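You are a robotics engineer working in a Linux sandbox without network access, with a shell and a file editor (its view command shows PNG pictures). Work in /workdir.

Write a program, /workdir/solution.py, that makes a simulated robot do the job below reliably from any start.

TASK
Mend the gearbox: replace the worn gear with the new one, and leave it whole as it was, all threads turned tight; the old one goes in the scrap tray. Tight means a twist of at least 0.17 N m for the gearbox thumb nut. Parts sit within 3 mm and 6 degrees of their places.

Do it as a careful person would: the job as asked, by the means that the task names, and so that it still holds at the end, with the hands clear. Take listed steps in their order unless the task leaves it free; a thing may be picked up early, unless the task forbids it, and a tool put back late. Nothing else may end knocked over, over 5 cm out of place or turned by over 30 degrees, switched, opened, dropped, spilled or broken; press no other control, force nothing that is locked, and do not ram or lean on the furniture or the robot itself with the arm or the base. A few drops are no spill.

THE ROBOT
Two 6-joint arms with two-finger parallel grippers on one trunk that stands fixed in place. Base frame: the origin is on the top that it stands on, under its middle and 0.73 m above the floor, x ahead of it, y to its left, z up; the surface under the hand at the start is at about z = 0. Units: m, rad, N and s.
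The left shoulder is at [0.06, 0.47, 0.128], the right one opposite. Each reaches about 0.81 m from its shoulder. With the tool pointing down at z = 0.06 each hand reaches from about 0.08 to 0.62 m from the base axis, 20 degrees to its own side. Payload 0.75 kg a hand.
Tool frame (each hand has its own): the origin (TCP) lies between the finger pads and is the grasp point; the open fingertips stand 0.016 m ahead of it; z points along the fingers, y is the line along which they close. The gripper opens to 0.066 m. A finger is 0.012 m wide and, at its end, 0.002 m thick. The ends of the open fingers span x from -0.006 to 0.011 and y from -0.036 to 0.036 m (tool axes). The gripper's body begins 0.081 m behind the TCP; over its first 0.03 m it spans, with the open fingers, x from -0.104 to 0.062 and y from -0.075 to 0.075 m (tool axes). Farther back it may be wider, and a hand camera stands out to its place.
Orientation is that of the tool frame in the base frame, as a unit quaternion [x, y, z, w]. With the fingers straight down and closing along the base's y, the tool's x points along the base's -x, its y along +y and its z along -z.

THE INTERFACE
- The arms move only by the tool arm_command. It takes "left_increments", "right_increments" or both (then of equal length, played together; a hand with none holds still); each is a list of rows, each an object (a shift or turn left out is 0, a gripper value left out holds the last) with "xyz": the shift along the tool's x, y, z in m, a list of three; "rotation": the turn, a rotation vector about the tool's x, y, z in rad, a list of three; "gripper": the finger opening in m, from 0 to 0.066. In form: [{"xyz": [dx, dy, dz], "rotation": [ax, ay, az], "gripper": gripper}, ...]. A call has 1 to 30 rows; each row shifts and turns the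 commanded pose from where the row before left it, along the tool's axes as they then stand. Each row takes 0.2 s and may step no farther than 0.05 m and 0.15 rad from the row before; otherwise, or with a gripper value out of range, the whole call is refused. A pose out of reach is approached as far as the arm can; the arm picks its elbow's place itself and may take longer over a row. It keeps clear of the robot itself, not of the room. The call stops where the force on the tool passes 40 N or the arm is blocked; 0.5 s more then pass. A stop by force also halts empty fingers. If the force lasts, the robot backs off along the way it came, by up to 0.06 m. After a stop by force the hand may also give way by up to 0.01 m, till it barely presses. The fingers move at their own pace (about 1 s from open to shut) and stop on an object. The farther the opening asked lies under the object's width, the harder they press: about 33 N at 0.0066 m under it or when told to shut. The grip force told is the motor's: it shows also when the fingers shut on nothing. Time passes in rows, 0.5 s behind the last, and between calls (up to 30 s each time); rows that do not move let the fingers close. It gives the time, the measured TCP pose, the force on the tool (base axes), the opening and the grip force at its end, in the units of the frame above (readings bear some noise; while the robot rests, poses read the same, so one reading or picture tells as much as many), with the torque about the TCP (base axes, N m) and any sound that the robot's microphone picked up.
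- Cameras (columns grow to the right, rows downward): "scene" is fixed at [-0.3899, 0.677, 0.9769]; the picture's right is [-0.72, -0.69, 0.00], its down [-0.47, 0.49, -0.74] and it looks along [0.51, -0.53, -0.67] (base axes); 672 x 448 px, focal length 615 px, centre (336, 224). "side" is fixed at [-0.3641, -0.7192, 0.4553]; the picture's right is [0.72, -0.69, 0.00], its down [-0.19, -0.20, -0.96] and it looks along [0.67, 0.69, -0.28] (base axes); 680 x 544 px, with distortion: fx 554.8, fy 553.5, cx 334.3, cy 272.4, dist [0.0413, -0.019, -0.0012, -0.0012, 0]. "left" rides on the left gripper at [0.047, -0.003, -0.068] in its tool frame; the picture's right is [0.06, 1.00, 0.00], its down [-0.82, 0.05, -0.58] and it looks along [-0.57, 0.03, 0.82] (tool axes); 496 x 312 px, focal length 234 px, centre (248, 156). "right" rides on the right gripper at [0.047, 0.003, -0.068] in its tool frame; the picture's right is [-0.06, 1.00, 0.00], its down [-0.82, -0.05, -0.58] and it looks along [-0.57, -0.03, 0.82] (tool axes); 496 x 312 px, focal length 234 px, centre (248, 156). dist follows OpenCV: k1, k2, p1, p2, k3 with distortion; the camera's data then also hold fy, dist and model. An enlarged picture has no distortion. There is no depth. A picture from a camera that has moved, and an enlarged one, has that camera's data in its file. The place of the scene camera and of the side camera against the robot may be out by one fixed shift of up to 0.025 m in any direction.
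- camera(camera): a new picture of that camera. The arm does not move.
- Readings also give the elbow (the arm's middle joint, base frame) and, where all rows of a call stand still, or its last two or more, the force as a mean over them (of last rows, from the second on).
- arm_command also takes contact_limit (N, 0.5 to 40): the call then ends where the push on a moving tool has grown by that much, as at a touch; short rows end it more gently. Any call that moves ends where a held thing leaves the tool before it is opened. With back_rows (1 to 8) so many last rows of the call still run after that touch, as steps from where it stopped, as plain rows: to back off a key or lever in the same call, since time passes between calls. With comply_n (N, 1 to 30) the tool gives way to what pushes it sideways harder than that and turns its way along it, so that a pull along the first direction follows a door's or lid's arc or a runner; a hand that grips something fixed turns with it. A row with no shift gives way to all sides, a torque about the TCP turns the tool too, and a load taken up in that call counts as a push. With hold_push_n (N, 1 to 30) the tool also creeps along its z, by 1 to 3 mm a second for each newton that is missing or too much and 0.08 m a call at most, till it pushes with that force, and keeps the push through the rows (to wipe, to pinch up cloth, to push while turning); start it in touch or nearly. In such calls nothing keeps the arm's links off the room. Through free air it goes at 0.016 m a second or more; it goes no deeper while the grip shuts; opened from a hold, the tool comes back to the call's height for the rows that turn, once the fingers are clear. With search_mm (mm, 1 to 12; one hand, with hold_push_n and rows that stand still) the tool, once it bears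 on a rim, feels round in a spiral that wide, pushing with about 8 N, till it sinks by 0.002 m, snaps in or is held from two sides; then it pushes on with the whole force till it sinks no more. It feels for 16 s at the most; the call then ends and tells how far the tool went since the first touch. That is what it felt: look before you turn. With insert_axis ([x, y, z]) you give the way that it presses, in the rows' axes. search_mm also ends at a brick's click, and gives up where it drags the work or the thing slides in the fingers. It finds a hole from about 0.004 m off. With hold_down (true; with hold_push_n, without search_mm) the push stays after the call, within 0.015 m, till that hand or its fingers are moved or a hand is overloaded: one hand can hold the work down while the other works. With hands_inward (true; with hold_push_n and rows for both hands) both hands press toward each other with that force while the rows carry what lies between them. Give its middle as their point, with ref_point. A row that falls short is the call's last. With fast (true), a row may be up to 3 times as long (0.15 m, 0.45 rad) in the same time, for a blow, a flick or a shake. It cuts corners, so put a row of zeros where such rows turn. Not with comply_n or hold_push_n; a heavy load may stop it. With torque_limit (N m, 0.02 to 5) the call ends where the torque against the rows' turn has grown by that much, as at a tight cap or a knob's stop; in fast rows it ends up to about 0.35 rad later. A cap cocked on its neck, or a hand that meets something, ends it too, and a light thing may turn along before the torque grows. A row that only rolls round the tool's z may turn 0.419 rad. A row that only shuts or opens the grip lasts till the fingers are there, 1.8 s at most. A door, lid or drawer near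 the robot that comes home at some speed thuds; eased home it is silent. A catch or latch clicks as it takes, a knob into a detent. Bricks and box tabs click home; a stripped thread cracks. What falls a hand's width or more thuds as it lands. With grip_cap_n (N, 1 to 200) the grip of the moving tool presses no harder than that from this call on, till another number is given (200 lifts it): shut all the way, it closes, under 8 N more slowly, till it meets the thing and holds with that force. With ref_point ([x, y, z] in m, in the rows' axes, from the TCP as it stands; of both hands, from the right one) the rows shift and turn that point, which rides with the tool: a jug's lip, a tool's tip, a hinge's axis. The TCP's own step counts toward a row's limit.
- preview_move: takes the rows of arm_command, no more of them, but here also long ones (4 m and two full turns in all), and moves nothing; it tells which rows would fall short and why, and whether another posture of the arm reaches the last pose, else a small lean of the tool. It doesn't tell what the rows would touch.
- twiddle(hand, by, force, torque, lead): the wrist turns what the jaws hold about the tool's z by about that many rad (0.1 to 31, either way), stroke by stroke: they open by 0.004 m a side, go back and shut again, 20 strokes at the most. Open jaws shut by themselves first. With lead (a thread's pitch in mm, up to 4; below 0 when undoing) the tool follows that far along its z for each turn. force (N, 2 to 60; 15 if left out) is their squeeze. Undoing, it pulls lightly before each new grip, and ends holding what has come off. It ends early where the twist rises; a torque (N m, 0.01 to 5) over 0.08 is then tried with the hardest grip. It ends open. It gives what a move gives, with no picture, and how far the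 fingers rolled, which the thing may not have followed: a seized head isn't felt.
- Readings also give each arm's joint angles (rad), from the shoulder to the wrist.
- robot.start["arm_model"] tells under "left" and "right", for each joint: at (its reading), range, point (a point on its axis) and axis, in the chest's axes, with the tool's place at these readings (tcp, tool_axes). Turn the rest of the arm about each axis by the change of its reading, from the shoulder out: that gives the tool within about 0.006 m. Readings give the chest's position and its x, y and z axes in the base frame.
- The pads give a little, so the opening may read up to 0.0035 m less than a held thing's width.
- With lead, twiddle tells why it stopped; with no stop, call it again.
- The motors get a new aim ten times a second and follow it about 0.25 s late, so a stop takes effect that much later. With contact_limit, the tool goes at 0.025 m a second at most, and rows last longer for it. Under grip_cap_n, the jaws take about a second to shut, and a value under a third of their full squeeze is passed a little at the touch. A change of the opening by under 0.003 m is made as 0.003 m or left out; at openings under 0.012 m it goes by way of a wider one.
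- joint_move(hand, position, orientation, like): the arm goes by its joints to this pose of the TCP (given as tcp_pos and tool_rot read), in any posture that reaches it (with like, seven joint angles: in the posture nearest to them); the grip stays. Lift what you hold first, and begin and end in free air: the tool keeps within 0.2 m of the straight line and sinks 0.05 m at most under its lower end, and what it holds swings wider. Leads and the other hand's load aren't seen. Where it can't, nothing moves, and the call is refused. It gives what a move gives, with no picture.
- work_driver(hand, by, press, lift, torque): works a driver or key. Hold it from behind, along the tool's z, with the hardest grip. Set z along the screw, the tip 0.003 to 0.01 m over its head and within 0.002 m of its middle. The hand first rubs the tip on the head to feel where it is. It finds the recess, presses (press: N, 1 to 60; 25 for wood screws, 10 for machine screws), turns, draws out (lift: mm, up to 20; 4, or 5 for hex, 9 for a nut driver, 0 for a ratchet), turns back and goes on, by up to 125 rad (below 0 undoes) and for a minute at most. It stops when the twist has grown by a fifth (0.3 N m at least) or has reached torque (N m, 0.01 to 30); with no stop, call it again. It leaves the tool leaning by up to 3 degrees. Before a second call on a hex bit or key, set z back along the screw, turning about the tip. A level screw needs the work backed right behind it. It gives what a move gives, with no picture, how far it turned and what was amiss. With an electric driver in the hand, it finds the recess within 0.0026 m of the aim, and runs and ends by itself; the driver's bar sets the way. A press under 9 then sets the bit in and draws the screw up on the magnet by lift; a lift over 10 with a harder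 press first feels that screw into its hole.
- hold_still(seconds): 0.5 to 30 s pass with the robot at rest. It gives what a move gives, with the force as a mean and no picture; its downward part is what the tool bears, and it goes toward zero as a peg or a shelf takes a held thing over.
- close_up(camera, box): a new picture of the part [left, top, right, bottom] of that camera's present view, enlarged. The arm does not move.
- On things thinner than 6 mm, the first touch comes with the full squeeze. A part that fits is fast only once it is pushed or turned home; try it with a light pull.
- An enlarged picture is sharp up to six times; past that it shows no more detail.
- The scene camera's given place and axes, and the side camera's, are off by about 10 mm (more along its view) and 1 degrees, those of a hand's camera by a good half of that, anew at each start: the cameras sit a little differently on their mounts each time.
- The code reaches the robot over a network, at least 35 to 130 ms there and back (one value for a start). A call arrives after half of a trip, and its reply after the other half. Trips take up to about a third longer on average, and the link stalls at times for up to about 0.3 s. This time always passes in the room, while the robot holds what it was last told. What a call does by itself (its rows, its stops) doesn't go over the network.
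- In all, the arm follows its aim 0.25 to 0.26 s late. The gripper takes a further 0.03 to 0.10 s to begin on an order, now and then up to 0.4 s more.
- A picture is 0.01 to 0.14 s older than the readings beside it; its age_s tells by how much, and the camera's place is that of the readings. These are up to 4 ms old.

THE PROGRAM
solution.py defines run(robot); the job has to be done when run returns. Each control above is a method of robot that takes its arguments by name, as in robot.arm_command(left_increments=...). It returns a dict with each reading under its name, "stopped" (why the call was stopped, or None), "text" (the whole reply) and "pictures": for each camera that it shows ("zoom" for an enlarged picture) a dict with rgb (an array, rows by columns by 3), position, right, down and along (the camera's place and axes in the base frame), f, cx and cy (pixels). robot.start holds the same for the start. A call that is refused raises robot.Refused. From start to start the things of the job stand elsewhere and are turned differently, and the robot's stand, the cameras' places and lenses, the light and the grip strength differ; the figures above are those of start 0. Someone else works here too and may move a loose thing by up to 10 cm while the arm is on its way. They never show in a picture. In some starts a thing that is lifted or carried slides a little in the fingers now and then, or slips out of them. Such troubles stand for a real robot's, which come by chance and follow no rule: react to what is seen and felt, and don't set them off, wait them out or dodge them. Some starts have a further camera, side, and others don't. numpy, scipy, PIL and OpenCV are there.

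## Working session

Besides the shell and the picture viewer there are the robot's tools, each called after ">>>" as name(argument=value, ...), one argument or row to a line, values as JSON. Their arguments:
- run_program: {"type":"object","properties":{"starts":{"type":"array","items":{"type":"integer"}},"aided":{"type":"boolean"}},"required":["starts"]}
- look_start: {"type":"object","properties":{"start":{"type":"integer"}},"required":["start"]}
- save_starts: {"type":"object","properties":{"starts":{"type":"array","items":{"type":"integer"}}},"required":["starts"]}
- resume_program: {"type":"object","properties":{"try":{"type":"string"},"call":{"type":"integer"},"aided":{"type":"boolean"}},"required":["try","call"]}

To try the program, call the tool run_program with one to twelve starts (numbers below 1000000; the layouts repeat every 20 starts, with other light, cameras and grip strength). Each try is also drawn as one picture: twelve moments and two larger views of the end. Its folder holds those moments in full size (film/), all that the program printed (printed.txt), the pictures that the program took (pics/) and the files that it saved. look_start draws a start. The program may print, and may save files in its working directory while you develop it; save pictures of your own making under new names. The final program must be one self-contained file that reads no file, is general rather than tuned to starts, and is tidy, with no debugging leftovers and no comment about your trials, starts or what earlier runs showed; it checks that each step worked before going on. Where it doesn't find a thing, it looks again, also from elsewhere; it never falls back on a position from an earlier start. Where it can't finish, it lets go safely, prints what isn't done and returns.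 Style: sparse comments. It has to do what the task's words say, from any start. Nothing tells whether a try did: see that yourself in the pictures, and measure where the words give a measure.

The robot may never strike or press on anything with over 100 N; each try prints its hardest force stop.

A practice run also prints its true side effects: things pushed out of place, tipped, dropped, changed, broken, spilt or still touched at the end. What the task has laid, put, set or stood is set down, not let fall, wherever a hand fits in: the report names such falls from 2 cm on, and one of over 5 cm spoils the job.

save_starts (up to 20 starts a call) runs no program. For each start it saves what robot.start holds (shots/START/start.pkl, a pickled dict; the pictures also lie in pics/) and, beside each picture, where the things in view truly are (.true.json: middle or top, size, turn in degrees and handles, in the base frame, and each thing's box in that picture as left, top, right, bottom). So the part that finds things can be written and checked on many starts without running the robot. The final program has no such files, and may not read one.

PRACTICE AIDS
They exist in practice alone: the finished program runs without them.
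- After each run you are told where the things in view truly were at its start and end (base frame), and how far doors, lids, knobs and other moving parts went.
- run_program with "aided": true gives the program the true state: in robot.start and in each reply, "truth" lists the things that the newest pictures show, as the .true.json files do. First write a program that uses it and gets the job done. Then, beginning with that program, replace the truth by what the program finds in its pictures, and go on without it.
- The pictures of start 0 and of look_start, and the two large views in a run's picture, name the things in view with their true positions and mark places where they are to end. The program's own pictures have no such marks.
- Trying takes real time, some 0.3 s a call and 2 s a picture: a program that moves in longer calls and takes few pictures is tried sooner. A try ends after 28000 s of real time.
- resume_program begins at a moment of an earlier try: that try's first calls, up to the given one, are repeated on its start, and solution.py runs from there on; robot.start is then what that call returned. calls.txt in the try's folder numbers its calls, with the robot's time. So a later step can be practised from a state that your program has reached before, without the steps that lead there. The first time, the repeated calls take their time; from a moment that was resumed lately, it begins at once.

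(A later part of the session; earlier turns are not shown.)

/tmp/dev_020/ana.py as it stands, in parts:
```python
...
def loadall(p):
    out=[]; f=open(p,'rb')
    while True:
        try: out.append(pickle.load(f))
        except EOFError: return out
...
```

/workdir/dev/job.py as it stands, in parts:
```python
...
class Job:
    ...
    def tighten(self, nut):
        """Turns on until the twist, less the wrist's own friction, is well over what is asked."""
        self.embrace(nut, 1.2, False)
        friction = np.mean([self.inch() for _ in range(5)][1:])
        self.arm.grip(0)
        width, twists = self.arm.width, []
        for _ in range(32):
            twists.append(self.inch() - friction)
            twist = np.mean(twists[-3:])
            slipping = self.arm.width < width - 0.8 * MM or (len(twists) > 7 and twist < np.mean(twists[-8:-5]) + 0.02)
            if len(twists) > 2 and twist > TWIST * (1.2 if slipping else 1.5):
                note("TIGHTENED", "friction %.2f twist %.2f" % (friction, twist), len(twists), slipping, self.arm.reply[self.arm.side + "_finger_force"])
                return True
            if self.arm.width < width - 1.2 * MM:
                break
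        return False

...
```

```bash
cd /workdir; cat dev/slips.py; for f in runs/*/log.txt; do grep -l "held thing left" $f; done; for f in $(grep -l "held thing left" runs/*/log.txt); do echo "== $f"; grep -v -E "went|settle" $f | grep -B3 -A7 "STOP.*held thing left" | cut -c1-200; done
```

```text
import sys,glob
sys.path.insert(0,'/workdir/dev')
from ana import *
for p in sorted(sum((glob.glob('/workdir/runs/%s*/log.txt'%b) for b in sys.argv[1:]),[])):
    L=open(p).read().split('\n')
    for i,l in enumerate(L):
        if 'STOP' in l and 'left the tool' in l:
            t=float(l.split()[1]); step=[x for x in L[:i] if x.startswith('=== STEP')][-1].split('call')[0]
            rec=loadall(p[:-7]+'rec.pkl'); r=[x for x in rec if x[2].get('clock')==t and x[2].get('stopped')][0]; side='left' if 'left hand' in l else 'right'
            print(p[14:26],step,t,r[2][side+'_tcp_pos'],len(list(r[1].values())[0]),l.split('stopped')[1][:12],[x for x in L[:i] if x.startswith(('GRIP','PULL'))][-1][:30],r[2]['text'][-150:].replace('\n',' ') if 0 else '')
            print('    ',[x for x in L[i:] if x.startswith(' see')][0][:200])
runs/007_start4/log.txt
runs/019_start88/log.txt
runs/019_start97/log.txt
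runs/019_start98/log.txt
runs/021_start111/log.txt
runs/024_start134/log.txt
runs/026_start130/log.txt
runs/026_start132/log.txt
== runs/007_start4/log.txt
turned 4 8.099999999999994 0.0225 [-0.0097  0.0974  0.1144] dz 0.0020503613123808856 [-1.7  3.1 -8.5] [-0.16, 0.12, -0.04] 2.897393472885367
9.299999999999997 [([0.166, 0.13, 0.094], 119.0, [0.086, 0.103]), ([0.175, -0.046, 0.089], -87.0, [0.081, 0.098])]
closed 4.400000000000006 0.0225 32.9 [-0.0119  0.0968  0.1154] [0.7 2.1 0.5]
    STOP stopped in row 7 (left hand): the held thing left the tool; the commanded pose is now the measured one
turned 5 6.099999999999994 0.0 [-0.0123  0.0931  0.1193] dz 0.003964564074945637 [ 1.7 -0.7 -2.7] [0.01, 0.03, 0.03] -0.9497855833670987
[{'name': 'gearbox thumb nut', 'centre': [0.165, 0.132, 0.094], 'size': [0.024, 0.024, 0.017], 'yaw': -177.0, 'tilt': 0, 'foot_top_z': [0.086, 0.103]}, {'name': 'gearbox thumb nut', 'centre': [0.174, 
== runs/019_start88/log.txt
 look 117 r 247.5 0.84 227 surprise [-0.4  0.7 -1.4 -0.   0.1 -0.4] at [ -1.1 -18.5 131.4] G [227.8 -67.8  -0.6] m [ 0.9 -0.1  0.1 -0. ]
 look 119 r 250.2 0.82 214 surprise [ 0.  -0.2 -0.3  0.2 -0.1  0.2] at [  0.4 -17.8  91.4] G [227.8 -67.7  -0.5] m [ 1.  -0.1  0.1 -0. ]
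GRIP bridge 254.8 0.0272 [ 0.1 -0.   0.7  1.4 -1.3  2. ]
    STOP 261.3 stopped in row 14 (right hand): the held thing left the tool; the commanded pose is now the measured one
TROUBLE 261.3 stopped in row 14 (right hand): the held thing left the tool
candidates bridge [([0.383, -0.077], 1.28), ([0.383, -0.056], 1.18), ([0.383, -0.098], 1.08)]
 look 130 r 271.0 0.69 116 surprise [ 1.3 -1.  -0.6 -0.1  0.9 -0.3] at [ 84.8 -95.1 177. ] G [227.9 -67.7  -0.6] m [ 0.9 -0.1  0.1 -0. ]
candidates bridge [([0.369, -0.07], 1.56), ([0.369, -0.091], 1.17), ([0.369, -0.049], 1.17)]
 see  130_bridge r 271.0 0.49 135 col 1.00 moved [-3.5 -0.4  4.6  3.3 -4.9 -0.3] at [371.5 -67.3   4.3] tilt 6.0 [([0.366, -0.066, 0.013], 0)]
=== STEP 4 take off the middle gear call 130 clock 271.0 real 466
 look 132 r 275.5 0.55 152 surprise [-0.2  1.1 -0.3 -0.8 -0.3 -0. ] at [  1.1  -0.9 125.2] G [228.  -67.5  -0.5] m [ 1.  -0.1  0.1 -0.1]
== runs/019_start97/log.txt
 see  199_middle r 367.4 0.68 179 col 1.00 moved [0.1 0.1 0.2 0.3 0.1 0.3] at [ 251.9 -220.1    8.1] tilt 0.3 [([0.256, -0.225, 0.024], 0)]
 see  201_middle r 369.9 0.69 147 col 0.90 moved [ 0.4 -0.3 -0.1  0.6  0.   0.2] at [ 252.  -220.4    8.2] tilt 0.6 [([0.256, -0.225, 0.024], 0)]
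GRIP middle gear 375.1 0.0145 [ 0.4  0.3 -1.3 -7.3  6.5  2.7]
    STOP 378.5 stopped in row 5 (right hand): the held thing left the tool; the commanded pose is now the measured one
TROUBLE 378.5 stopped in row 5 (right hand): the held thing left the tool
candidates middle gear [([0.267, -0.213], 1.78), ([0.249, -0.223], 0.5), ([0.284, -0.223], 0.41)]
 look 212 r 383.3 0.49 281 surprise [ 0.6  0.9  1.1 -0.3  0.3 -0.1] at [-123.5 -238.6  181.9] G [322.6 -60.6  -0.4] m [ 1.2 -0.   0.  -0. ]
candidates middle gear [([0.264, -0.218], 1.9), ([0.244, -0.223], 0.46), ([0.364, -0.258], 0.31)]
 see  213_middle r 383.3 0.67 179 col 1.00 moved [-0.1 -0.2 -0.2  0.2 -0.  -0.4] at [ 264.3 -217.8    9.2] tilt 0.2 [([0.268, -0.223, 0.024], 0)]
 see  215_middle r 387.3 0.70 178 col 1.00 moved [ 0.7 -0.5  0.8  0.3  0.2  0.5] at [ 264.6 -218.5    8.4] tilt 0.4 [([0.268, -0.223, 0.024], 0)]
 see  217_middle r 389.6 0.68 141 col 0.85 moved [ 0.5  0.1 -0.   0.6  0.3  0.2] at [ 264.4 -218.8    8.4] tilt 0.6 [([0.268, -0.223, 0.024], 0)]
== runs/019_start98/log.txt
 see  190_middle r 349.8 0.60 158 col 1.00 moved [-0.3  0.   0.   0.4 -0.3 -0.1] at [ 203.2 -220.5    8.7] tilt 0.5 [([0.208, -0.225, 0.024], 0)]
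 see  192_middle r 352.2 0.57 118 col 0.85 moved [ 0.7  0.1 -0.1  0.4 -0.2  0.3] at [ 202.9 -221.3    8.7] tilt 0.5 [([0.208, -0.225, 0.024], 0)]
GRIP middle gear 356.1 0.0144 [-0.4 -0.4 -0.6 -4.  -0.2  1.7]
    STOP 357.5 stopped in row 4 (right hand): the held thing left the tool; the commanded pose is now the measured one
TROUBLE 357.5 stopped in row 4 (right hand): the held thing left the tool
candidates middle gear [([0.192, -0.208], 1.39), ([0.202, 0.124], 0.59), ([0.177, -0.191], 0.56)]
 look 202 r 364.8 0.47 273 surprise [ 0.8 -0.8 -3.3 -0.1 -0.7 -0.1] at [ -52.5 -214.2  179.4] G [221.8 -60.9   0. ] m [ 0.8  0.1 -0.2  0.2]
candidates middle gear [([0.203, -0.221], 1.96), ([0.183, -0.224], 0.41), ([0.198, -0.241], 0.32)]
 see  203_middle r 364.8 0.58 156 col 1.00 moved [-1.   0.1  1.2  0.4 -0.4  0.2] at [ 203.8 -220.2    7.8] tilt 0.5 [([0.208, -0.224, 0.024], 0)]
 see  205_middle r 368.6 0.62 161 col 1.00 moved [ 0.8 -0.5  1.2  0.8 -0.1  0.5] at [ 204.  -221.1    6.7] tilt 0.8 [([0.208, -0.224, 0.024], 0)]
 see  207_middle r 371.0 0.56 119 col 0.81 moved [ 0.3 -0.2 -0.3  0.9 -0.1  0.2] at [ 203.8 -221.5    7. ] tilt 0.9 [([0.208, -0.224, 0.024], 0)]
== runs/021_start111/log.txt
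 look 024 r 41.6 0.69 265 surprise [-0.5 -0.6  0.   0.3  0.1 -0.2] at [ 1.2 88.9 99.6] G [ 275.3 -163.1    0.5] m [-2.8 -2.8  0.   0.3]
 see  024_thumb r 41.6 0.51 100 col 1.00 moved [ 0.2  0.1  0.3 -0.   0.1  0.2] at [274.7 -75.   80.7] tilt 0.1 [([0.275, -0.077, 0.089], 0), ([0.275, -0.253, 0.089], 0)]
NUT 0.0 seen -0.31
    STOP 46.3 stopped in row 8 (right hand): the held thing left the tool; the commanded pose is now the measured one
== runs/024_start134/log.txt
 look 144 r 277.3 0.64 195 surprise [-0.4 -0.2  0.1 -0.1  0.2 -0. ] at [  0.3  -1.2 124.2] G [ 180.2 -118.1    0.5] m [ 0.8 -0.1 -0.1  0.2]
 look 146 r 280.2 0.62 181 surprise [ 0.4  0.1  0.3  0.1 -0.1 -0.1] at [ 1.3 -0.7 82.9] G [ 180.3 -117.9    0.5] m [ 0.8 -0.1 -0.1  0.2]
GRIP middle gear 283.7 0.0144 [ 0.1 -0.3  0.3 -4.9  1.3  1.3]
    STOP 286.0 stopped in row 7 (right hand): the held thing left the tool; the commanded pose is now the measured one
TROUBLE 286.0 stopped in row 7 (right hand): the held thing left the tool
 look 154 r 291.1 0.57 195 surprise [-0.4  0.3 -0.4 -0.4 -0.   0.2] at [ -0.1  -0.1 129. ] G [ 180.2 -117.9    0.5] m [ 0.8 -0.1 -0.1  0.2]
 see  155_middle r 291.1 0.69 168 col 1.00 moved [ 0.1  0.3  0.5 -0.1 -0.1  0.9] at [ 179.7 -118.    42.7] tilt 0.1 [([0.175, -0.114, 0.058], 0)]
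 look 157 r 293.9 0.62 186 surprise [ 0.2 -0.2  0.1  0.1  0.1  0. ] at [ -0.    0.1 124.3] G [ 180.1 -117.9    0.5] m [ 0.8 -0.1 -0.1  0.2]
 look 159 r 296.8 0.62 182 surprise [ 0.3  0.1  0.4  0.2 -0.1 -0.1] at [-0.2  0.2 84.4] G [ 180.1 -117.9    0.5] m [ 0.8 -0.1 -0.1  0.2]
GRIP middle gear 300.2 0.0145 [-0.5  0.1  0.3 -1.3 -4.1  1.6]
 see  164_middle r 306.8 0.56 90 col 0.56 moved [-0.2  0.   0.2 -0.  -0.2  0.6] at [ 231.  -277.6   28.4] tilt 0.5 [([0.227, -0.274, 0.043], 1)]
== runs/026_start130/log.txt
 look 127 l 257.2 0.74 205 surprise [-0.3 -0.9 -0.1 -0.1 -0.7  0.5] at [  0.1  17.8 132.3] G [320.8  32.3   0.6] m [ 1.1  0.1  0.3 -0.2]
 look 129 l 259.8 0.71 188 surprise [ 0.  -0.  -0.5 -0.2  0.2 -0.1] at [-1.2 17.6 91.7] G [321.   32.7   0.4] m [ 1.1  0.2  0.4 -0.2]
GRIP bridge 265.5 0.0273 [-0.4 -0.1 -1.3 -9.7  6.3  3.1]
    STOP 270.2 stopped in row 5 (left hand): the held thing left the tool; the commanded pose is now the measured one
TROUBLE 270.2 stopped in row 5 (left hand): the held thing left the tool
candidates bridge [([0.497, 0.033], 0.88), ([0.176, -0.088], 0.87), ([0.498, -0.037], 0.84)]
 look 141 l 279.1 0.37 101 surprise [ 2.4  1.3 -0.7  0.9  1.8  0.2] at [ 97.8  77.6 178.2] G [321.1  32.6   0.4] m [ 1.1  0.2  0.3 -0.2]
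candidates bridge [([0.372, 0.017], 0.72), ([0.295, -0.081], 0.7), ([0.372, -0.011], 0.61)]
 look 143 l 282.4 0.37 146 surprise [-5.8 -3.1 -4.6  0.2 -3.1  0.8] at [-14.7 122.7 179.6] G [321.8  32.2   0.2] m [ 1.2  0.2  0.4 -0.2]
candidates bridge [([0.463, 0.269], 0.81), ([0.484, 0.269], 0.78), ([0.442, 0.269], 0.75)]
 see  143_bridge l 282.4 0.37 84 col 0.88 moved [ 2.7 10.9 26.6  4.9 -0.  -1.8] at [471.  278.1 -17.4] tilt 5.0 [([0.326, 0.035, 0.077], 0)]
== runs/026_start132/log.txt
 look 128 r 258.6 0.51 123 surprise [ 0.  -0.1  0.2 -0.2  0.3 -0. ] at [ -0.6  -0.6 121.6] G [275.2 -14.   -0. ] m [ 0.8 -0.1  0.1 -0.1]
 look 130 r 261.3 0.54 123 surprise [ 0.3 -0.3  0.5  0.4 -0.1 -0. ] at [-0.1  1.  85.4] G [275.2 -13.9  -0.1] m [ 0.8 -0.1  0.1 -0.1]
GRIP middle gear 265.4 0.0144 [-0.1  0.2  0.2  0.5  0.7  2.9]
    STOP 267.9 stopped in row 8 (right hand): the held thing left the tool; the commanded pose is now the measured one
TROUBLE 267.9 stopped in row 8 (right hand): the held thing left the tool
 look 139 r 273.0 0.48 134 surprise [-0.1 -0.2 -0.6 -0.4  0.   0.1] at [ -0.6  -0.7 127.6] G [275.2 -13.8  -0. ] m [ 0.8 -0.1  0.1 -0.1]
 see  140_middle r 273.0 0.63 147 col 1.00 moved [ 1.  -0.2 -0.2 -0.1 -0.3 -1.6] at [275.4 -14.6  43.4] tilt 0.3 [([0.275, -0.016, 0.058], 0)]
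 look 142 r 275.8 0.50 118 surprise [-0.2  0.2 -0.  -0.3 -0.  -0.1] at [  0.6   0.5 124.3] G [275.2 -13.7  -0. ] m [ 0.8 -0.1  0.1 -0.1]
 look 144 r 278.7 0.54 123 surprise [ 0.3  0.1  0.5  0.4 -0.   0. ] at [-0.5 -0.3 86. ] G [275.2 -13.7  -0. ] m [ 0.8 -0.1  0.1 -0.1]
GRIP middle gear 284.5 0.0144 [ 0.2 -0.1 -1.  -8.   5.5 -0.7]
 see  151_middle r 291.2 0.53 80 col 0.60 moved [ 0.3 -0.1 -0.2 -0.1 -0.3  0.3] at [ 265.3 -172.5   31.6] tilt 0.5 [([0.265, -0.174, 0.046], 0)]
```

```bash
cd /workdir; cat dev/ana.py; cat > /tmp/s.py <<'E'
import sys
sys.path.insert(0,'/workdir/dev')
from ana import *
for run in ['019_start88','019_start97','019_start98','024_start134','026_start130','026_start132']:
    rec=loadall('/workdir/runs/%s/rec.pkl'%run)
    i=[k for k,x in enumerate(rec) if 'left the tool' in str(x[2].get('stopped'))][0]
    side='left' if 'left hand' in rec[i][2]['stopped'] else 'right'
    print(run,rec[i][2]['stopped'][:20])
    for x in rec[i-3:i+1]:
        rows=list(x[1].values())[0]
        print('   ',x[0],len(rows),x[2]['clock'],x[2][side+'_tcp_pos'],x[2][side+'_width'],x[2][side+'_finger_force'],x[2].get('sound'))
    print('   rows',[np.round(np.array(r.get('xyz',[0,0,0]))*1e3).tolist() for r in rows])
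    print('   ',rec[i][2]['text'][:400].replace('\n',' | '))
E
python3 /tmp/s.py
```

```text
import sys,pickle; sys.path.insert(0,'/workdir/dev')
from job import *
def loadall(p):
    out=[]; f=open(p,'rb')
    while True:
        try: out.append(pickle.load(f))
        except EOFError: return out
def seen(run):
    rec={r[3]:r for r in loadall(f'/workdir/runs/{run}/rec.pkl')}
    S=loadall(f'/workdir/runs/{run}/seen/all.pkl')
    for s in S:
        n=s['n']
        while not (rec[n][2].get('pictures')): n-=1
        p=rec[n][2]['pictures']; s['pic']=p['zoom'] if 'zoom' in p else p[s['side']]; s['truth']=rec[n][2].get('truth'); s['run']=run
    return S,rec
def crop(s,shape=None,X=None,size=600,span=.022,mid=(0,0,.01),gamma=.5,cover=True):
    v=View(s['pic']); X=s['X'] if X is None else X
    c=apply(s['X'],mid); u=v.project(c); k=size/2/(span/c[2]*v.f)
    M=np.array([[k,0,size/2-k*u[0]],[0,k,size/2-k*u[1]]])
    im=cv2.warpAffine(v.rgb[:,:,::-1],M,(size,size),flags=cv2.INTER_CUBIC); im=(255*(im/255.)**gamma).astype(np.uint8)
    if shape:
        E=visible(v,X,shape,finger_cover(s['fingers'],s['width']) if cover else None)
        for p in v.project(apply(X,E[:,:3])): cv2.circle(im,tuple(np.round((M@np.r_[p,1])*8).astype(int)),10,(0,255,0),-1,cv2.LINE_AA,3)
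    cv2.putText(im,'%s %d'%(s['run'][:3],s['n']),(4,16),0,.5,(0,255,255),1)
    return im
def sheet(ims,cols,out='/workdir/view/m.png'):
    while len(ims)%cols: ims.append(np.zeros_like(ims[0]))
    cv2.imwrite(out,np.vstack([np.hstack(ims[i:i+cols]) for i in range(0,len(ims),cols)]))
019_start88 stopped in row 14 (r
    arm_command 3 253.5 [0.225, -0.0864, 0.0897] 0.0428 0.0 None
    arm_command 1 254.8 [0.2252, -0.0865, 0.0897] 0.0272 33.0 None
    arm_command 6 256.6 [0.2252, -0.086, 0.1064] 0.0272 32.9 None
    arm_command 14 261.3 [0.3671, -0.0855, 0.0458] 0.0 24.8 None
   rows [[-3.0, 0.0, -18.0], [0.0, 0.0, -12.0], [-0.0, -16.0, 13.0], [-2.0, -25.0, -1.0], [-2.0, -31.0, -1.0], [-2.0, -31.0, -1.0], [-1.0, -25.0, -1.0], [-1.0, -14.0, -1.0], [3.0, 1.0, 21.0], [1.0, -1.0, 27.0], [1.0, -1.0, 27.0], [1.0, -1.0, 16.0], [0.0, 0.0, 0.0], [-4.0, -1.0, -11.0]]
    clock: 261.3 | left_tcp_pos: [0.3444, 0.4023, 0.2239] | left_tool_rot: [0.415, 0.91, 0.011, 0.02] | left_contact_force: [0.2, 0.5, -0.3] | left_moment: [-0.01, 0.02, 0.0] | left_width: 0.0386 | left_finger_force: 0.1 | left_joint angles: [0.244, -0.248, 0.0, 1.852, -0.016, 1.496, -0.613] | left_elbow: [0.045, 0.4741, 0.4331] | right_tcp_pos: [0.3671, -0.0855, 0.0458] | right_tool_rot: [-0.681, 0.732, 0.022, -0.002] | r
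019_start97 stopped in row 5 (ri
    arm_command 3 373.9 [0.25, -0.2188, 0.0485] 0.0307 0.1 None
    arm_command 1 375.1 [0.2501, -0.2187, 0.0487] 0.0145 33.0 None
    arm_command 4 376.6 [0.2517, -0.2173, 0.0665] 0.0145 33.2 None
    arm_command 15 378.5 [0.252, -0.217, 0.1591] 0.0 26.1 None
   rows [[-6.0, -4.0, -32.0], [-2.0, 0.0, -27.0], [-2.0, 0.0, -27.0], [-1.0, 0.0, -16.0], [-11.0, -4.0, 16.0], [-18.0, -8.0, 1.0], [-24.0, -10.0, 2.0], [-26.0, -11.0, 2.0], [-26.0, -11.0, 2.0], [-23.0, -10.0, 2.0], [-18.0, -8.0, 1.0], [-11.0, -5.0, 1.0], [4.0, 1.0, 20.0], [0.0, 0.0, 0.0], [-1.0, -1.0, -15.0]]
    clock: 378.5 | left_tcp_pos: [0.3527, 0.4013, 0.2253] | left_tool_rot: [0.398, 0.917, 0.021, 0.006] | left_contact_force: [0.0, 0.5, 0.2] | left_moment: [0.02, 0.01, 0.0] | left_width: 0.0661 | left_finger_force: 0.0 | left_joint angles: [0.258, -0.204, 0.0, 1.805, -0.042, 1.524, -0.56] | left_elbow: [0.0581, 0.471, 0.4339] | right_tcp_pos: [0.252, -0.217, 0.1591] | right_tool_rot: [0.706, -0.706, -0.028, -0.033] | rig
019_start98 stopped in row 4 (ri
    arm_command 3 353.7 [0.2043, -0.2221, 0.046] 0.0307 0.0 None
    arm_command 3 354.9 [0.2039, -0.2224, 0.0456] 0.0307 0.1 None
    arm_command 1 356.1 [0.2041, -0.2223, 0.0458] 0.0144 32.8 None
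    arm_command 4 357.5 [0.2047, -0.2223, 0.0598] 0.0 25.9 None
   rows [[-4.0, -2.0, -14.0], [-0.0, 0.0, -6.0], [0.0, 0.0, 0.0], [3.0, 2.0, 8.0]]
    clock: 357.5 | left_tcp_pos: [0.3515, 0.3995, 0.2232] | left_tool_rot: [0.397, 0.918, -0.017, -0.011] | left_contact_force: [-0.1, 0.3, -0.1] | left_moment: [0.02, 0.0, 0.01] | left_width: 0.0655 | left_finger_force: 0.0 | left_joint angles: [0.218, -0.178, 0.0, 1.785, 0.03, 1.562, -0.6] | left_elbow: [0.0651, 0.469, 0.434] | right_tcp_pos: [0.2047, -0.2223, 0.0598] | right_tool_rot: [-0.694, 0.719, 0.019, 0.005] | rig
024_start134 stopped in row 7 (riTraceback (most recent call last):
  File "/tmp/s.py", line 11, in <module>
    print('   ',x[0],len(rows),x[2]['clock'],x[2][side+'_tcp_pos'],x[2][side+'_width'],x[2][side+'_finger_force'],x[2].get('sound'))
                               ~~~~^^^^^^^^^
KeyError: 'clock'
```

```bash
cd /workdir; cat > /tmp/h.py <<'E'
import glob,re,ast,numpy as np,collections
S=collections.defaultdict(list)
for p in sorted(glob.glob('/workdir/runs/0[12]*/log.txt')):
    if p.split('/')[3][:3] not in('019','024','025','026'): continue
    L=[l for l in open(p).read().split('\n') if not l.startswith('    ')]
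    for i,l in enumerate(L):
        if l.startswith('candidates'):
            name=l[11:l.index('[')].strip(); c=ast.literal_eval(l[l.index('['):]); k=0
            while L[i+1+k].startswith(' see') and k<len(c):
                m=re.match(r' see +\S+ \w \S+ (\S+) (\d+) col (\S+) moved .*? at \[(.*?)\] tilt (\S+) (.*)',L[i+1+k])
                at=np.array(m[4].split(),float); tr=ast.literal_eval(m[6])
                d=min([np.hypot(*(np.array(t[0][:2])*1e3-at[:2])) for t in tr] or [-1])
                S[name].append((c[k][1],float(m[1]),float(m[3]),at[2],float(m[5]),d,p[14:26]))
                k+=1
                if float(m[1])>.3 and float(m[3])>.2: break
for n,v in S.items():
    a=np.array([x[:6] for x in v]); ok=(a[:,5]<20)&(a[:,5]>=0)
    print(n,len(v),'true:',ok.sum()); 
    if ok.any(): print('  min',a[ok].min(0).round(2),'p10',np.percentile(a[ok],10,axis=0).round(2),'max',a[ok].max(0).round(2))
    for x,o in zip(v,ok):
        if not o: print('   false',np.round(x[:6],2),x[6])
E
python3 /tmp/h.py; cat dev/mock.py | head -80
```

```text
scrap tray 41 true: 41
  min [ 1.58  0.66  0.47 -2.8   0.2   0.51] p10 [1.65 0.73 0.65 1.   0.7  1.42] max [ 2.4   0.88  1.    9.8   2.5  15.6 ]
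new gear 59 true: 42
  min [1.27 0.53 1.   5.5  0.1  1.  ] p10 [1.43 0.68 1.   7.03 0.2  1.93] max [ 1.98  0.84  1.   12.4  20.5   7.62]
   false [  1.01   0.     0.94   9.     0.   149.29] 019_start100
   false [7.6000e-01 4.0000e-02 8.3000e-01 9.8000e+00 1.1500e+01 5.7656e+02] 019_start100
   false [7.800e-01 3.000e-02 6.300e-01 7.800e+00 2.100e+00 4.603e+02] 019_start100
   false [7.500e-01 5.000e-02 7.800e-01 1.070e+01 3.100e+00 4.698e+02] 019_start100
   false [7.8000e-01 5.0000e-02 8.9000e-01 1.0000e+01 3.9000e+00 5.2625e+02] 019_start100
   false [7.5000e-01 3.0000e-02 8.1000e-01 6.8000e+00 3.3000e+00 4.9399e+02] 019_start100
   false [7.5000e-01 1.0000e-01 7.9000e-01 1.0700e+01 4.1000e+00 2.7954e+02] 019_start100
   false [  0.92   0.33   1.     9.7   43.1  280.72] 019_start100
   false [7.6000e-01 6.0000e-02 8.9000e-01 8.5000e+00 7.8000e+00 2.7147e+02] 019_start107
   false [8.0000e-01 3.0000e-02 8.0000e-01 1.2800e+01 3.3000e+00 4.2017e+02] 019_start107
   false [8.2000e-01 5.0000e-02 6.8000e-01 1.0400e+01 3.1000e+00 2.8879e+02] 024_start121
   false [7.8000e-01 4.0000e-02 9.0000e-01 1.8200e+01 6.5000e+00 5.8777e+02] 024_start121
   false [7.8000e-01 3.0000e-02 9.5000e-01 6.5000e+00 9.5000e+00 4.6486e+02] 024_start121
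   false [7.9000e-01 5.0000e-02 8.9000e-01 7.0000e+00 6.5000e+00 5.8276e+02] 024_start121
   false [7.8000e-01 5.0000e-02 6.8000e-01 5.2000e+00 2.6000e+00 4.6234e+02] 024_start134
   false [7.6000e-01 5.0000e-02 9.2000e-01 1.3800e+01 5.6000e+00 4.3771e+02] 024_start134
   false [  0.76   0.     1.     9.     0.   285.06] 026_start131
thumb nut 25 true: 23
  min [1.16 0.46 0.06 7.4  0.1  0.71] p10 [1.53 0.48 0.48 8.34 0.1  0.87] max [ 2.03  0.63  1.   11.3   1.4   8.02]
   false [1.10e+00 1.00e-01 4.60e-01 1.19e+01 1.23e+01 1.98e+02] 019_start84/
   false [1.1500e+00 1.1000e-01 8.4000e-01 6.5000e+00 1.6200e+01 2.0031e+02] 019_start84/
bridge 3 true: 2
  min [1.19 0.49 1.   4.3  1.6  5.3 ] p10 [1.23 0.5  1.   4.89 2.04 5.34] max [ 1.56  0.58  1.   10.2   6.    5.65]
   false [  0.81   0.37   0.88 -17.4    5.   283.06] 026_start130
middle gear 3 true: 3
  min [1.6  0.58 0.85 7.8  0.1  1.63] p10 [1.66 0.6  0.88 8.08 0.12 2.44] max [1.96 0.7  1.   9.3  0.5  6.38]
"""Kinematic stand-in for logic, reach and clearance checks."""
import sys,pickle,json,os; sys.path.insert(0,'/workdir/dev')
import devlog; devlog.show=lambda *a,**k:None; devlog.checkpoint=lambda j,i,n='':devlog.note('=== STEP',n,j.robot.t)
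import job as JM, arm as AM
from job import *
class Mock:
    Refused=Exception
    def __init__(s,n):
        s.start=pickle.load(open(f'/workdir/shots/{n}/start.pkl','rb')); s.state={k:v for k,v in s.start.items() if k!='pictures'}; s.t=0; s.pics=0; s.calls=0
        s.C={h:pose(s.start[h+'_tcp_pos'],Rotation.from_quat(s.start[h+'_tool_rot']).as_matrix()) for h in('left','right')}
        s.truth={o['name']:o for o in json.load(open(f'/workdir/shots/{n}/pics/000_scene.true.json'))['things']}
        s.q=None; s.worst=[]; s.nut={}; s.minroom=(1,''); s.far=0
    def arm_command(s,torque_limit=None,**k):
        (key,rows),=k.items(); h=key.split('_')[0]; J=s.job; a=[x for x in J.arms if x.side==h][0]; q=a.q.copy(); stop=None; s.calls+=1
        assert 1<=len(rows)<=30
        for r in rows:
            x=np.r_[r.get('xyz',[0,0,0]),r.get('rotation',[0,0,0])].astype(float)
            assert np.linalg.norm(x[:3])<=.05 and np.linalg.norm(x[3:])<=(.419 if not x[:5].any() else .15),x
            s.C[h]=s.C[h]@step(x); q0=q; q=a.chain.solve(s.C[h],q); T=a.chain.forward(q)[0]; e=np.abs(miss(T,s.C[h])).max(); s.t+=.2
            if e>2e-3: s.worst.append((round(s.t),round(e,3),np.round(T[:3,3],3)))
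            s.far=max(s.far,apart(T[:3,3],a.shoulder))
            if 'gripper' in r:
                w=r['gripper']
                if w==0:
                    p=min((p for p in J.parts if p is not J.tray and not p.lost),key=lambda p:np.linalg.norm(apply(J.where(p),UP*p.grip)-T[:3,3])); w=p.width-.001; s.gripped=p
                else: s.gripped=None
                if len(r)==1: s.t+=.6
                s.state[h+'_width']=w
            p=getattr(s,'gripped',None)
            if p in J.nuts and not x[:5].any() and T[2,3]<.108:
                s.nut[p]=s.nut.get(p,0)+(q[5]-q0[5])/6.283*MM; s.nut[p]=min(s.nut[p],THREAD+1e-5)
                if torque_limit and s.nut[p]<0: stop='torque'; break
            if J.survey.case is not None:
                near=min((p for p in J.parts if not p.lost and p is not J.tray),key=lambda p:np.linalg.norm(J.where(p)[:3,3]-T[:3,3]))
                if apart(T[:3,3],J.survey.case[:3,3])>.1 or T[2,3]>.125:
                  if not near.mounted or T[2,3]>.125:
                    d=room(J.obstacles(J.held or near,J.tray),apply(T,hand_points(s.state[h+'_width'])))
                    if d<s.minroom[0]: s.minroom=(round(d,4),round(s.t),np.round(T[:3,3],3))
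        s.t+=.6
        j=np.zeros(7); j[JOINTS]=q*a.chain.sense
        s.state.update({h+'_tcp_pos':T[:3,3],h+'_tool_rot':Rotation.from_matrix(T[:3,:3]).as_quat(),h+'_joint angles':j,'stopped':stop,'clock':round(s.t,1),h+'_moment':[0,0,-s.nut.get(p,0)/MM*6.283*.5 if p in J.nuts else 0]})
        return dict(s.state)
class MJob(Job):
    def look(s): s.robot.pics+=1
    def see(s,part,guess,cov,view=None):
        s.robot.pics+=view is None and bool(part.teeth or not(s.held is part or part.mounted))
        if part in s.nuts and cov[0,0]<(.5*MM)**2 and cov[2,2]>(2*MM)**2:
            h=s.robot.nut[part]; return s.seat(part,h+(.004 if h>THREAD else 0))
        return guess
    def overview(s): return None
    def find_gearbox(s):
        g=np.array(s.robot.truth['bearing bridge']['centre'])*[1,1,0]; s.survey.case=pose(g)
        next(s.lookouts([g])); s.survey.restart(pose(g)); s.case_lost=False
    def hunt(s,part):
        if part is s.tray: T=s.survey.case@pose((0,.178,.009))
        else: o=s.robot.truth['new gear']; T=pose(np.array(o['centre'])-[0,0,.0095],turn([o['tilt']*DEG,0,0]))
        next(s.lookouts([T[:3,3]])); part.pose,part.lost=T,False
    def lay(s,T):
        s.robot.laid.append('%s:%s(%d,%d)'%(s.arm.side[0],s.held.name.split()[0],*((inv(s.survey.case)@T)[:2,3]*1e3))); Job.lay(s,T)
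AM.PLAY[:]=1e-5
Arm.picture=lambda s:None
Arm.see_fingers=lambda s:setattr(s,"sureness",1)
if __name__=='__main__':
    os.chdir('/tmp')
    for n in map(int,sys.argv[1:]) if sys.argv[1:] else range(20):
        open('log.txt','w'); r=Mock(n); r.laid=[]; J=r.job=MJob(r); J.work()
        print(n,'t',round(r.t),'calls',r.calls,'pics',r.pics,'far %.3f'%r.far,'room',r.minroom,'short',r.worst[:2],' '.join(r.laid))
```

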